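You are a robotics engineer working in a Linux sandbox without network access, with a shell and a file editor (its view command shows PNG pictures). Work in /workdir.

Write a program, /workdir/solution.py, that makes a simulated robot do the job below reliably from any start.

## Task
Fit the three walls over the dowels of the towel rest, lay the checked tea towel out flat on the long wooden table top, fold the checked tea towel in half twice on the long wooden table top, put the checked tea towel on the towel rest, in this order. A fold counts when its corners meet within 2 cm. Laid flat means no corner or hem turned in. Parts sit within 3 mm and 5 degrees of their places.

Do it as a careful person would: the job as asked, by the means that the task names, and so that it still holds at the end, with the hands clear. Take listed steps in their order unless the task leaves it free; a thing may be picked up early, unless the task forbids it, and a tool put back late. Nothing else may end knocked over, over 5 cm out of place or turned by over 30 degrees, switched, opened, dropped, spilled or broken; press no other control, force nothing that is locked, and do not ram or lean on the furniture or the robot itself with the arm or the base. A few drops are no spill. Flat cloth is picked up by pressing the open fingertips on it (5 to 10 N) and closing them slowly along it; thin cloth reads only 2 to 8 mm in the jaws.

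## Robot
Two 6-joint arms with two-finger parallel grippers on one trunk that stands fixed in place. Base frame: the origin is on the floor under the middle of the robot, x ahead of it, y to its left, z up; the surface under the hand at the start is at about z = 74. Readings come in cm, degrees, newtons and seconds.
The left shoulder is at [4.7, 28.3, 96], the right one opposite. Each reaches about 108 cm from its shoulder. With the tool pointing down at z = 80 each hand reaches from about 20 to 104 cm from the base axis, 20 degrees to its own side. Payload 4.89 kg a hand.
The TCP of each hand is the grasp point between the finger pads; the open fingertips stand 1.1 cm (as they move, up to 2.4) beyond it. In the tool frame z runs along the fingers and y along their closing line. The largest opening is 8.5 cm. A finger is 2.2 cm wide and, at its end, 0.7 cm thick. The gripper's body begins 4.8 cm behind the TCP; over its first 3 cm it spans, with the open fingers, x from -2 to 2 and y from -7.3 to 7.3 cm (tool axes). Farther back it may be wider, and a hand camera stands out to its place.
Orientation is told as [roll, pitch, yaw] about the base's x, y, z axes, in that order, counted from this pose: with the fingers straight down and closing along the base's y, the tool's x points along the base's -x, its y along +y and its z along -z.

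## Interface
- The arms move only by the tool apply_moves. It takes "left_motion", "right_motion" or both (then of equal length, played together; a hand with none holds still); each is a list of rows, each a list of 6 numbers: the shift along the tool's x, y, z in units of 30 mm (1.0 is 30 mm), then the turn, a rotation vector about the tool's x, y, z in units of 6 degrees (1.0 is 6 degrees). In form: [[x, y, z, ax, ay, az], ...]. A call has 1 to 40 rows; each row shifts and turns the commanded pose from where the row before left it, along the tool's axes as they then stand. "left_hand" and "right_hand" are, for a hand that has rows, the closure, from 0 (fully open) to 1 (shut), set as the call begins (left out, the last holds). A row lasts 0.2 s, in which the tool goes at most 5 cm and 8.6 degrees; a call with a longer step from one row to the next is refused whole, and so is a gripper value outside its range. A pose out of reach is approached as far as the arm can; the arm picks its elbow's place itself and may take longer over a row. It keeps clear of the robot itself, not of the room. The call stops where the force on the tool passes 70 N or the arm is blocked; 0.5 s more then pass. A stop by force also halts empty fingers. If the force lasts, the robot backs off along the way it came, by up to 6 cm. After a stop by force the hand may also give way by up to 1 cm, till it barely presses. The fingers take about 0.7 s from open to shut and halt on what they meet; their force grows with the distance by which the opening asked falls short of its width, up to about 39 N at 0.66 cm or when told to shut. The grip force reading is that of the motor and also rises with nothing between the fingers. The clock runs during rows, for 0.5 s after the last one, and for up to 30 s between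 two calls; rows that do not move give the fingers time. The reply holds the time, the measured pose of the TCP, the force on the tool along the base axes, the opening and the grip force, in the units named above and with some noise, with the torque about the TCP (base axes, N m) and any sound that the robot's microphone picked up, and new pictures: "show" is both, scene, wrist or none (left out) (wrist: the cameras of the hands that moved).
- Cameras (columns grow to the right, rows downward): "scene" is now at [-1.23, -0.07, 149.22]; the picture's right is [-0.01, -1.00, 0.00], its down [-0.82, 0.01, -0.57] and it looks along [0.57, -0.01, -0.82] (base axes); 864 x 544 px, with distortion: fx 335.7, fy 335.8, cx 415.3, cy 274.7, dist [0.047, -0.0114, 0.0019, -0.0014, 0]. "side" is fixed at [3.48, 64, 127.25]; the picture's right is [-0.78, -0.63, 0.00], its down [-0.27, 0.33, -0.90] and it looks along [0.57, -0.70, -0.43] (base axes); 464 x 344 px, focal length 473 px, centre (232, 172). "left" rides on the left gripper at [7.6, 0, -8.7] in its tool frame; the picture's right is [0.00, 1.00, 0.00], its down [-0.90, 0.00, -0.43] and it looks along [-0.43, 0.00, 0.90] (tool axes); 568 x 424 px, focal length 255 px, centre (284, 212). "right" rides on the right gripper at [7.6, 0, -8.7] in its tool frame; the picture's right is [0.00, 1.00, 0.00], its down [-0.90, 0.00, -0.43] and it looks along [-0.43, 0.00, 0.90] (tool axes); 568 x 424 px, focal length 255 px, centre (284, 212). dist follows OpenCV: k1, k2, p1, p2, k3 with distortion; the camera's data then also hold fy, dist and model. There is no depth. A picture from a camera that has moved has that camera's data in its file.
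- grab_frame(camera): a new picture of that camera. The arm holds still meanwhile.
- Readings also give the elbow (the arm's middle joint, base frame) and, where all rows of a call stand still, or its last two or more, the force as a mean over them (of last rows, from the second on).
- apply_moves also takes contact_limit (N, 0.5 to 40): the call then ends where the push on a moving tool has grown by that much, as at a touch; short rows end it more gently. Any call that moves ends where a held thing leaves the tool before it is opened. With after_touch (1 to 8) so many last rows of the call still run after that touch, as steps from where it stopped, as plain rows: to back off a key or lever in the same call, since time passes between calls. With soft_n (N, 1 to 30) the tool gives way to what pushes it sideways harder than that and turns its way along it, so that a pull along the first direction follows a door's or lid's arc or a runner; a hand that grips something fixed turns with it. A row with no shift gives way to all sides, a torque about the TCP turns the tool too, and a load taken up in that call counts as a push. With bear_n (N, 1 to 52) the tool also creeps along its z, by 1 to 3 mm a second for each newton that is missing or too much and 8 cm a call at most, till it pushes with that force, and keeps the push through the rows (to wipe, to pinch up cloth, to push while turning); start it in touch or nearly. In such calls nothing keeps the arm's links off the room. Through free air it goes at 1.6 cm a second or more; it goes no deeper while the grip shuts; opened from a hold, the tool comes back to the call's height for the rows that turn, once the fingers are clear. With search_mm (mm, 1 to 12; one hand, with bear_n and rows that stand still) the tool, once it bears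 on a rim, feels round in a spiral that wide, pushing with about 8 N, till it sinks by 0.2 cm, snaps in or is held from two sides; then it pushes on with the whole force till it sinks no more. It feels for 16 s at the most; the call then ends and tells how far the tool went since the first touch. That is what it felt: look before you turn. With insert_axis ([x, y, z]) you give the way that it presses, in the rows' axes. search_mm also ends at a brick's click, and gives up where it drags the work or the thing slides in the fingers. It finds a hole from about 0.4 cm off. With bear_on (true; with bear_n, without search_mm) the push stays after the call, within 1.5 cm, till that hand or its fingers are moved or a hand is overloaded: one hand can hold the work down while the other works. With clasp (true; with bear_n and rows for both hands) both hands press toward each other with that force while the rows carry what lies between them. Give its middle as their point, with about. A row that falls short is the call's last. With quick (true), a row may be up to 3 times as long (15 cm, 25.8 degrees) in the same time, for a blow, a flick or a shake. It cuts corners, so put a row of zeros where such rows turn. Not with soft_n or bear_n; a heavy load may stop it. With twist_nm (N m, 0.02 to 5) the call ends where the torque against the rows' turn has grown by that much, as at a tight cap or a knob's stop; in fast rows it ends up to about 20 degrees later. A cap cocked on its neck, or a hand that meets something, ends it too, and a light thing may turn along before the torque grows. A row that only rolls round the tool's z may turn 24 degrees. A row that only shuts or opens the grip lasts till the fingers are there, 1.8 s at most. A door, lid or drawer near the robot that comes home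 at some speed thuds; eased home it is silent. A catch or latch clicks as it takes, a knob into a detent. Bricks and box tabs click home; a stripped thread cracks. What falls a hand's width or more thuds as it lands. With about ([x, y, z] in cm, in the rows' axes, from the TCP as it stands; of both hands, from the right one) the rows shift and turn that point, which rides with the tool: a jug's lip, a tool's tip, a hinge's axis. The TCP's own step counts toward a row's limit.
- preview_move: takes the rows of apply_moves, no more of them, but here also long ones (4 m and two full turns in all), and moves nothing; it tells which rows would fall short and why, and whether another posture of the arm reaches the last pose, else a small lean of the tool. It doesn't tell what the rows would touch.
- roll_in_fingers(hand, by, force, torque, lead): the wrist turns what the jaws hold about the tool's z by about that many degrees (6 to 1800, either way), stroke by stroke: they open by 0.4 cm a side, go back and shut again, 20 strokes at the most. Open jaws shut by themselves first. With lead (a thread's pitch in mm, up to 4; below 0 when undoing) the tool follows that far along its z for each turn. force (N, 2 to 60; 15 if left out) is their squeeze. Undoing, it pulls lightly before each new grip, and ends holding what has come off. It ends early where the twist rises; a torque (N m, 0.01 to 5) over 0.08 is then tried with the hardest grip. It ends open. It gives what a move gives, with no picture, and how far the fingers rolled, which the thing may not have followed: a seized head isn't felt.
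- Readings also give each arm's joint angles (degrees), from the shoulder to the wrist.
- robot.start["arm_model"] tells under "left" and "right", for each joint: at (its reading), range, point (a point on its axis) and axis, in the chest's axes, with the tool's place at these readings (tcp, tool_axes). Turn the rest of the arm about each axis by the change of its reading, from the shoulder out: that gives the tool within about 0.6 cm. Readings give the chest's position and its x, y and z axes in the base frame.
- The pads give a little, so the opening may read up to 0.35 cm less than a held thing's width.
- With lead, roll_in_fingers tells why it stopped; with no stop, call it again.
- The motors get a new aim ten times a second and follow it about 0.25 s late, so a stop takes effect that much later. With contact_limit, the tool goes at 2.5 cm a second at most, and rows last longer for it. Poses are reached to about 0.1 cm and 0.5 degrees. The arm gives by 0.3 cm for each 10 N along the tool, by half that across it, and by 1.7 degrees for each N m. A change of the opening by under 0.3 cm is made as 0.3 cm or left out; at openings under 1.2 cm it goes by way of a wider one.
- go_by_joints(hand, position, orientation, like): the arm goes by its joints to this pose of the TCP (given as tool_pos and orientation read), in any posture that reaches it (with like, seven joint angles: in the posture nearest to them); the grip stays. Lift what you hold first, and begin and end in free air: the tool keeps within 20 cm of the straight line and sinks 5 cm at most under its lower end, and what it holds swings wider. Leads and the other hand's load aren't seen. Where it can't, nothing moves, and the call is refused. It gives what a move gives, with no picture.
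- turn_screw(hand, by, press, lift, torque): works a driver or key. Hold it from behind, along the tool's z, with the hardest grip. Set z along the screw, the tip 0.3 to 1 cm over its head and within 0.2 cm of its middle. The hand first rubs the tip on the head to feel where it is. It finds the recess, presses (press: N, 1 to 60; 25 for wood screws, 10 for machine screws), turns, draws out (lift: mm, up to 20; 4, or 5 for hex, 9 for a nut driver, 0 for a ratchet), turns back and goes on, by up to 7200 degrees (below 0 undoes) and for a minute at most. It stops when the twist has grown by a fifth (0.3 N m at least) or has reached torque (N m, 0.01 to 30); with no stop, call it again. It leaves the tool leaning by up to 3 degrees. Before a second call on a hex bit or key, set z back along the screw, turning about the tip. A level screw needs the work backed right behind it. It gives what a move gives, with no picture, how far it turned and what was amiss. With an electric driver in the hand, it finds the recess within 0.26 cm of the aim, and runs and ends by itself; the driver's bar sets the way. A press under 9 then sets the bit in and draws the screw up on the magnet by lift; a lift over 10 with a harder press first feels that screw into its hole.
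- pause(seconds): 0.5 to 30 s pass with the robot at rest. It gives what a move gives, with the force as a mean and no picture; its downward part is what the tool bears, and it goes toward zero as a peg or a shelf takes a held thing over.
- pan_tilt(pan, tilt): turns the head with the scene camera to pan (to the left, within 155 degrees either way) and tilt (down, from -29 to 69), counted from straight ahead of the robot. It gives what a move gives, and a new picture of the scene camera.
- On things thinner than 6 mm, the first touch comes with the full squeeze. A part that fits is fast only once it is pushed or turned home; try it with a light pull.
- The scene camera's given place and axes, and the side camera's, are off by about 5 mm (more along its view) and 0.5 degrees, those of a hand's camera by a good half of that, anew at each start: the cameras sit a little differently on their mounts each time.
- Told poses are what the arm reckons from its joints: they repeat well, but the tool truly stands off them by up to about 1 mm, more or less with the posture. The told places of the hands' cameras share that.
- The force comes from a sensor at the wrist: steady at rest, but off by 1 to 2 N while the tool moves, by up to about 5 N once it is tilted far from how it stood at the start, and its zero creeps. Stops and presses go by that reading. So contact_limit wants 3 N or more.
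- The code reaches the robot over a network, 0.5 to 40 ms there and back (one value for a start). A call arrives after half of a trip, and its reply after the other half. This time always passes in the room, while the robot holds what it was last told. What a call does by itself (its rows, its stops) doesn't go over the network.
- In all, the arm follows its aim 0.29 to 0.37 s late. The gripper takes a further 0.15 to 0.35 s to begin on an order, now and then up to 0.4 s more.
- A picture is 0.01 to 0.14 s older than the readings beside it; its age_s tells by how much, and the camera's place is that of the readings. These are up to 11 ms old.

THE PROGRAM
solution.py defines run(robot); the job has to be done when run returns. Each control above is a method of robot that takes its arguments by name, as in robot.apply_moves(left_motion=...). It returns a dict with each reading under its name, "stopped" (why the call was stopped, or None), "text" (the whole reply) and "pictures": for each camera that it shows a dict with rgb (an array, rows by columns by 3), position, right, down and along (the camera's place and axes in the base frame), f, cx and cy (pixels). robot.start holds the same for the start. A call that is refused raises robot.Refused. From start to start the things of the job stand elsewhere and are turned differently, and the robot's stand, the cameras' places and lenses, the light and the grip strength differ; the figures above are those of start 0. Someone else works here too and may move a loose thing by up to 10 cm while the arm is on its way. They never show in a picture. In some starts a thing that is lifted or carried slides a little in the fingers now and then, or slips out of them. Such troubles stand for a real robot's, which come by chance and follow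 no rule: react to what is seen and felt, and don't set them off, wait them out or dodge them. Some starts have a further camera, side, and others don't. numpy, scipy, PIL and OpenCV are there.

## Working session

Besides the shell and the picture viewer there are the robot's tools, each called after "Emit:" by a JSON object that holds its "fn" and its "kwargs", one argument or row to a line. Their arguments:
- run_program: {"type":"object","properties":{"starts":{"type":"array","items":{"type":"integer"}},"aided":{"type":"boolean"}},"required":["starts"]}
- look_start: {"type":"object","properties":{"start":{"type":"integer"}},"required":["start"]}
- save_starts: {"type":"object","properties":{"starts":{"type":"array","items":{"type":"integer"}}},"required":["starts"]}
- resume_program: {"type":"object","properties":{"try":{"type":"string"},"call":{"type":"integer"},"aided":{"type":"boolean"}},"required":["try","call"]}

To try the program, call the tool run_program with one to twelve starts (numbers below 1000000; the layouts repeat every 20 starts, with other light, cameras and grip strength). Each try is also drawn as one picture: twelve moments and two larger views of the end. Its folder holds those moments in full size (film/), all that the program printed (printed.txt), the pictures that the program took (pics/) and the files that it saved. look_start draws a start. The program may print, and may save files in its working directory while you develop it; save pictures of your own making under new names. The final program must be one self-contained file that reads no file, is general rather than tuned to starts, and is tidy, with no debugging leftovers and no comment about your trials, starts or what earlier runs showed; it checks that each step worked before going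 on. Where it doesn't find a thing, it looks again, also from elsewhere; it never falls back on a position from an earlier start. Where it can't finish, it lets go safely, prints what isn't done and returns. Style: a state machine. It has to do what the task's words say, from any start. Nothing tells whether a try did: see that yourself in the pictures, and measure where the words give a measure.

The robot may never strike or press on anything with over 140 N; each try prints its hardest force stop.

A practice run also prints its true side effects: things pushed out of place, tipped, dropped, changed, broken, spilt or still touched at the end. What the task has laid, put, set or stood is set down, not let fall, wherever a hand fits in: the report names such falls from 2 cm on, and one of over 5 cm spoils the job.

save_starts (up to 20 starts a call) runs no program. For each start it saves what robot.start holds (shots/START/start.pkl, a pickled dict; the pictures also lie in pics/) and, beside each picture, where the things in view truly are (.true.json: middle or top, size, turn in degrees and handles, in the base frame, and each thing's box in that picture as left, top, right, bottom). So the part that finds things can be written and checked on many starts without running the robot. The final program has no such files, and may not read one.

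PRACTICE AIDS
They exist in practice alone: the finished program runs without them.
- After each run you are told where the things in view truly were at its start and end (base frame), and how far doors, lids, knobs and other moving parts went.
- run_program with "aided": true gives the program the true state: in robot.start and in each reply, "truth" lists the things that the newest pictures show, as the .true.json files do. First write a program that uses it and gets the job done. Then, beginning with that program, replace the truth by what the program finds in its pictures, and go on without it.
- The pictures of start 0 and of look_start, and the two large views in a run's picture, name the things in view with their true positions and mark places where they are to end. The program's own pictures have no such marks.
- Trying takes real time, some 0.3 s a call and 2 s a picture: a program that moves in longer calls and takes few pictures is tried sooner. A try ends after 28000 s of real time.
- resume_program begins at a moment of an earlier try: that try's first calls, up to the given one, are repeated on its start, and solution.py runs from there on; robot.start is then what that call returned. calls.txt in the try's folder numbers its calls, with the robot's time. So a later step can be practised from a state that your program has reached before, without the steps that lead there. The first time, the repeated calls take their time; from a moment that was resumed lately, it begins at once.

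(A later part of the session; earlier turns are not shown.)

View /workdir/v/a.png

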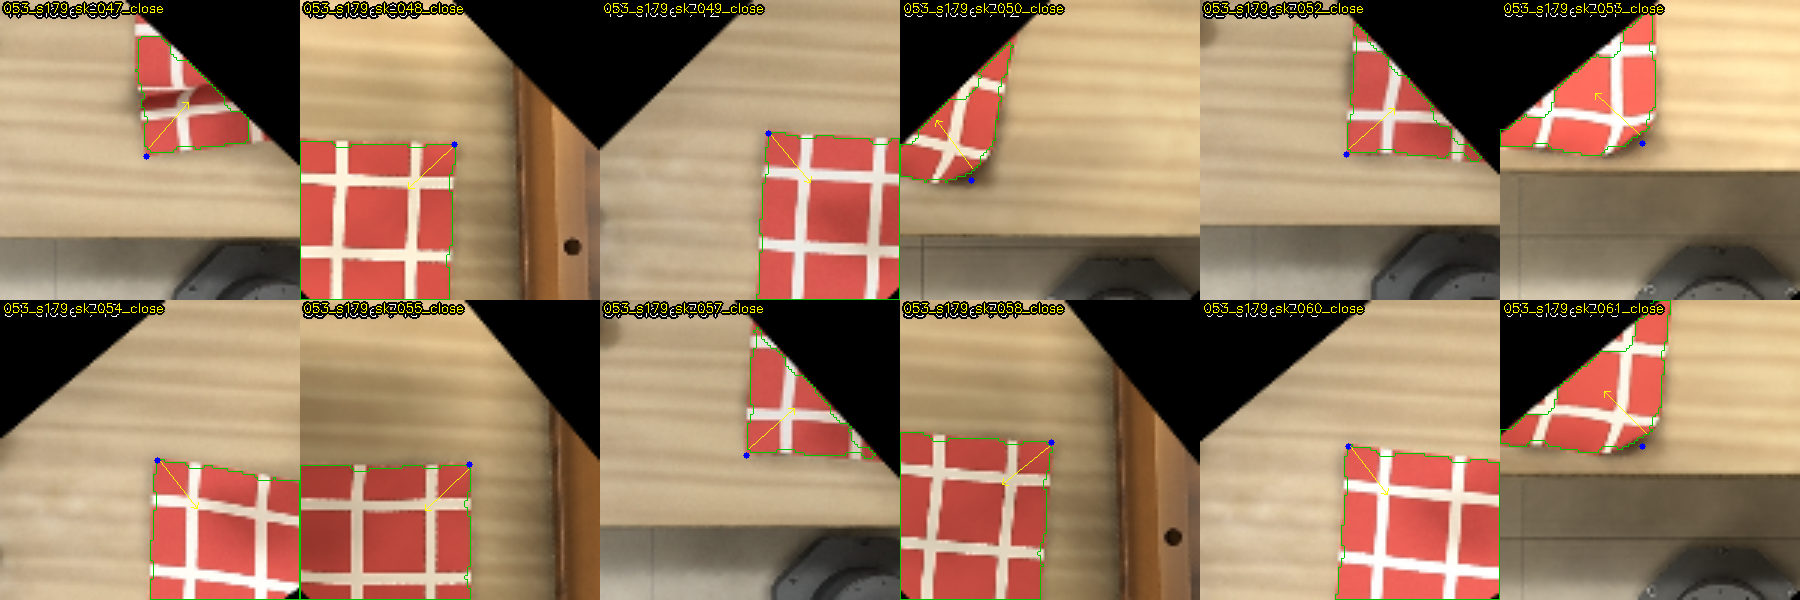

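```bash
cd /workdir && wc -l dev/core.py dev/wallvis.py dev/walls.py dev/clothvis.py dev/cloth.py dev/job.py && cat dev/job.py
```

```text
  358 dev/core.py
  291 dev/wallvis.py
  334 dev/walls.py
  120 dev/clothvis.py
  509 dev/cloth.py
  203 dev/job.py
 1815 total


# ---------------------------------------------------------------- the job

TIME_LIMIT = 3000.0
MOST_FAILURES = 8
STEPS = ("fitting the walls", "laying the towel flat", "the first fold", "the second fold", "putting the towel on the rest")


class Job:
    """The state machine: each state does one thing and returns the state that follows, or None at the end."""

    def __init__(self, robot):
        self.rig = Rig(robot)
        self.joiner = Joiner(self.rig)
        self.folder = self.outline = self.sheet = None
        self.uncalibrated = list(HANDS)
        self.steps_done = self.lays = self.dog_ears = self.area = 0
        self.pulls = []
        self.after_survey = self.check_laid
        self.after_setback = self.put_wall_back

    # ---- the walls

    def locate_rest(self):
        if self.joiner.frame is None:
            self.joiner.find_rest()
        return self.calibrate if self.uncalibrated else self.check_walls

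    def calibrate(self):
        self.joiner.calibrate_camera(self.uncalibrated[0])
        self.uncalibrated.pop(0)
        return self.locate_rest

    def check_walls(self):
        self.after_setback = self.put_wall_back
        self.joiner.inspect()
        if len(self.joiner.fitted) < len(SEATS):
            self.steps_done, self.after_survey = 0, self.check_laid
            return self.fit_wall
        self.folder = self.folder or Folder(self.rig, self.joiner.frame, self.joiner.edge)
        self.folder.rest = self.joiner.frame
        self.steps_done = max(self.steps_done, 1)
        return self.clear_hands if self.steps_done == len(STEPS) else self.survey

    def fit_wall(self):
        self.joiner.fit_next_wall()
        return self.check_walls

    # ---- judging the towel

    def survey(self):
        self.after_setback = self.put_towel_down
        self.outline = self.folder.survey()
        self.sheet = Sheet(self.outline)
        note("sheet", self.sheet.size, "dent", float(self.sheet.dent), self.sheet.frame, "area", self.outline.area)  # DEV
        return self.after_survey

    def check_laid(self):
        sheet, self.steps_done, self.after_survey = self.sheet, 1, self.check_laid
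        corners, smoothed = sheet.corner_states(-1) + sheet.corner_states(1), self.pull_hems in self.pulls
        note("   corners", corners, "narrow %.1f skew %.2f" % (sheet.narrowest(), sheet.skew()))  # DEV
        if smoothed and sheet.measures(FLAT, 0.65, 1.8, 1.55 if min(corners) > DOG_EARED else 1.0):
            if abs(sheet.skew() - BEST_SKEW) > 0.75 and self.pulls.count(self.square_up) < 3:
                return self.square_up
            self.steps_done = 2
            return self.fold_across
        gaining, self.area = self.outline.area > self.area + 8, self.outline.area
        pleated = (min(corners) > (DOG_EARED if smoothed else HEM_TURNED_IN)
                   and sheet.measures(FLAT, np.array([10.5, 4.0]), 2.2, 6.5))
        nearly_flat = sheet.measures(FLAT, 1.2, 1.8, 1.3)
        if (pleated or nearly_flat) and len(self.pulls) < (8 if gaining else 5 if smoothed else 3):
            return self.pull_diagonals if not self.pulls or (sheet.narrowest() < 27.3 and gaining) else self.pull_hems
        self.dog_ears = self.dog_ears + 1 if DOG_EARED in corners else 0
        if self.lays < 4 and self.dog_ears < 3 and (sheet.shows_long_edge(-1) or sheet.shows_long_edge(1)):
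            return self.lay_again
        return self.draw_out

    def check_half(self):
        if not self.sheet.measures(HALF, 1.2, 1.2, 1.4):
            return self.undo_folds
        self.steps_done = 3
        return self.fold_along

    def check_quarter(self):
        if not self.sheet.measures(QUARTER, 1.2, 0.95, 2.7):
            return self.undo_folds
        return self.put_on_rest if self.steps_done == 4 else self.even_up

    def check_put(self):
        if off_plate(self.folder.rest, self.sheet.corners).max() > 0 or not self.sheet.measures(QUARTER, 1.6, 1.1, 2.9):
            return self.undo_folds
        self.steps_done = 5
        return self.check_walls

    # ---- handling the towel

    def draw_out(self):
        self.lays, self.dog_ears, self.pulls = 0, 0, []
        self.folder.draw_out(self.folder.handiest_tip(self.outline), 2.5)
        self.after_survey = self.double_over
        return self.survey

    def undo_folds(self):
        """Draws a towel whose layers still lie together out by the corner where they are open."""
        if self.outline.area > 0.55 * TOWEL.prod() or self.sheet.dent > 4:
            return self.check_laid
        self.steps_done, self.after_survey = 1, self.check_laid
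        self.folder.draw_out(self.sheet.tips[2], 4.2)
        self.after_survey = self.double_over
        return self.survey

    def double_over(self):
        self.after_survey = self.check_laid
        if self.folder.lay_diagonal(self.outline) > TOWEL[0]:
            self.after_survey = self.open_out
        return self.survey

    def open_out(self):
        self.after_survey = self.check_laid
        self.folder.open_out(self.outline)
        return self.survey

    def lay_again(self):
        """Lays the towel out from its better long edge; the one that trailed last time is seldom the worse."""
        self.lays, self.pulls = self.lays + 1, []
        side = max((self.folder.trailing, -self.folder.trailing),
                   key=lambda side: (self.sheet.shows_long_edge(side), min(*self.sheet.corner_states(side), PUCKERED)))
        note("   side", side, "trailing", self.folder.trailing)  # DEV
        self.folder.lay_again(self.sheet, side)
        return self.survey

    def pull_diagonals(self):
        self.pulls.append(self.pull_diagonals)
        self.folder.pull_diagonals(self.sheet)
        return self.survey

    def pull_hems(self):
        self.pulls.append(self.pull_hems)
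        self.folder.pull_hems(self.sheet)
        return self.survey

    def square_up(self):
        self.pulls.append(self.square_up)
        self.folder.square_up(self.sheet)
        return self.survey

    def fold_across(self):
        self.lays, self.dog_ears, self.pulls = 0, 0, []
        self.folder.fold_across(self.sheet)
        self.after_survey = self.check_half
        return self.survey

    def fold_along(self):
        self.folder.fold_along(self.sheet)
        self.after_survey = self.check_quarter
        return self.survey

    def even_up(self):
        self.folder.even_up(self.sheet)
        self.steps_done = 4
        return self.check_walls

    def put_on_rest(self):
        self.folder.put_on_rest(self.sheet)
        self.after_survey = self.check_put
        return self.survey

    # ---- setbacks and the end

    def put_wall_back(self):
        self.joiner.put_back()
        return self.locate_rest

    def put_towel_down(self):
        self.folder.put_down()
        return self.survey

    def give_up(self):
        self.after_setback()
        return self.clear_hands

    def clear_hands(self):
        self.rig.travel(PARKING, **jaws(HANDS, FULL_OPENING))


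def run(robot):
    job, failures = Job(robot), collections.Counter()
    state = job.locate_rest
    while state is not None and failures[job.give_up] + failures[job.clear_hands] < 3:
        if state != job.clear_hands and (max(failures.values(), default=0) >= MOST_FAILURES
                                         or job.rig.now["time"] > TIME_LIMIT):
            state = job.give_up
        try:
            note("STATE", state.__name__)  # DEV
            following = state()
            failures[state], state = 0, following
        except (Setback, ValueError) as setback:
            print(f"Setback in {state.__name__}: {setback}")
            note("SETBACK", state.__name__, setback); oops(setback)  # DEV
            failures[state] += 1
            state = job.after_setback
    print("Not done: " + ", ".join(STEPS[job.steps_done:]) if job.steps_done < len(STEPS) else "The job is done.")
```

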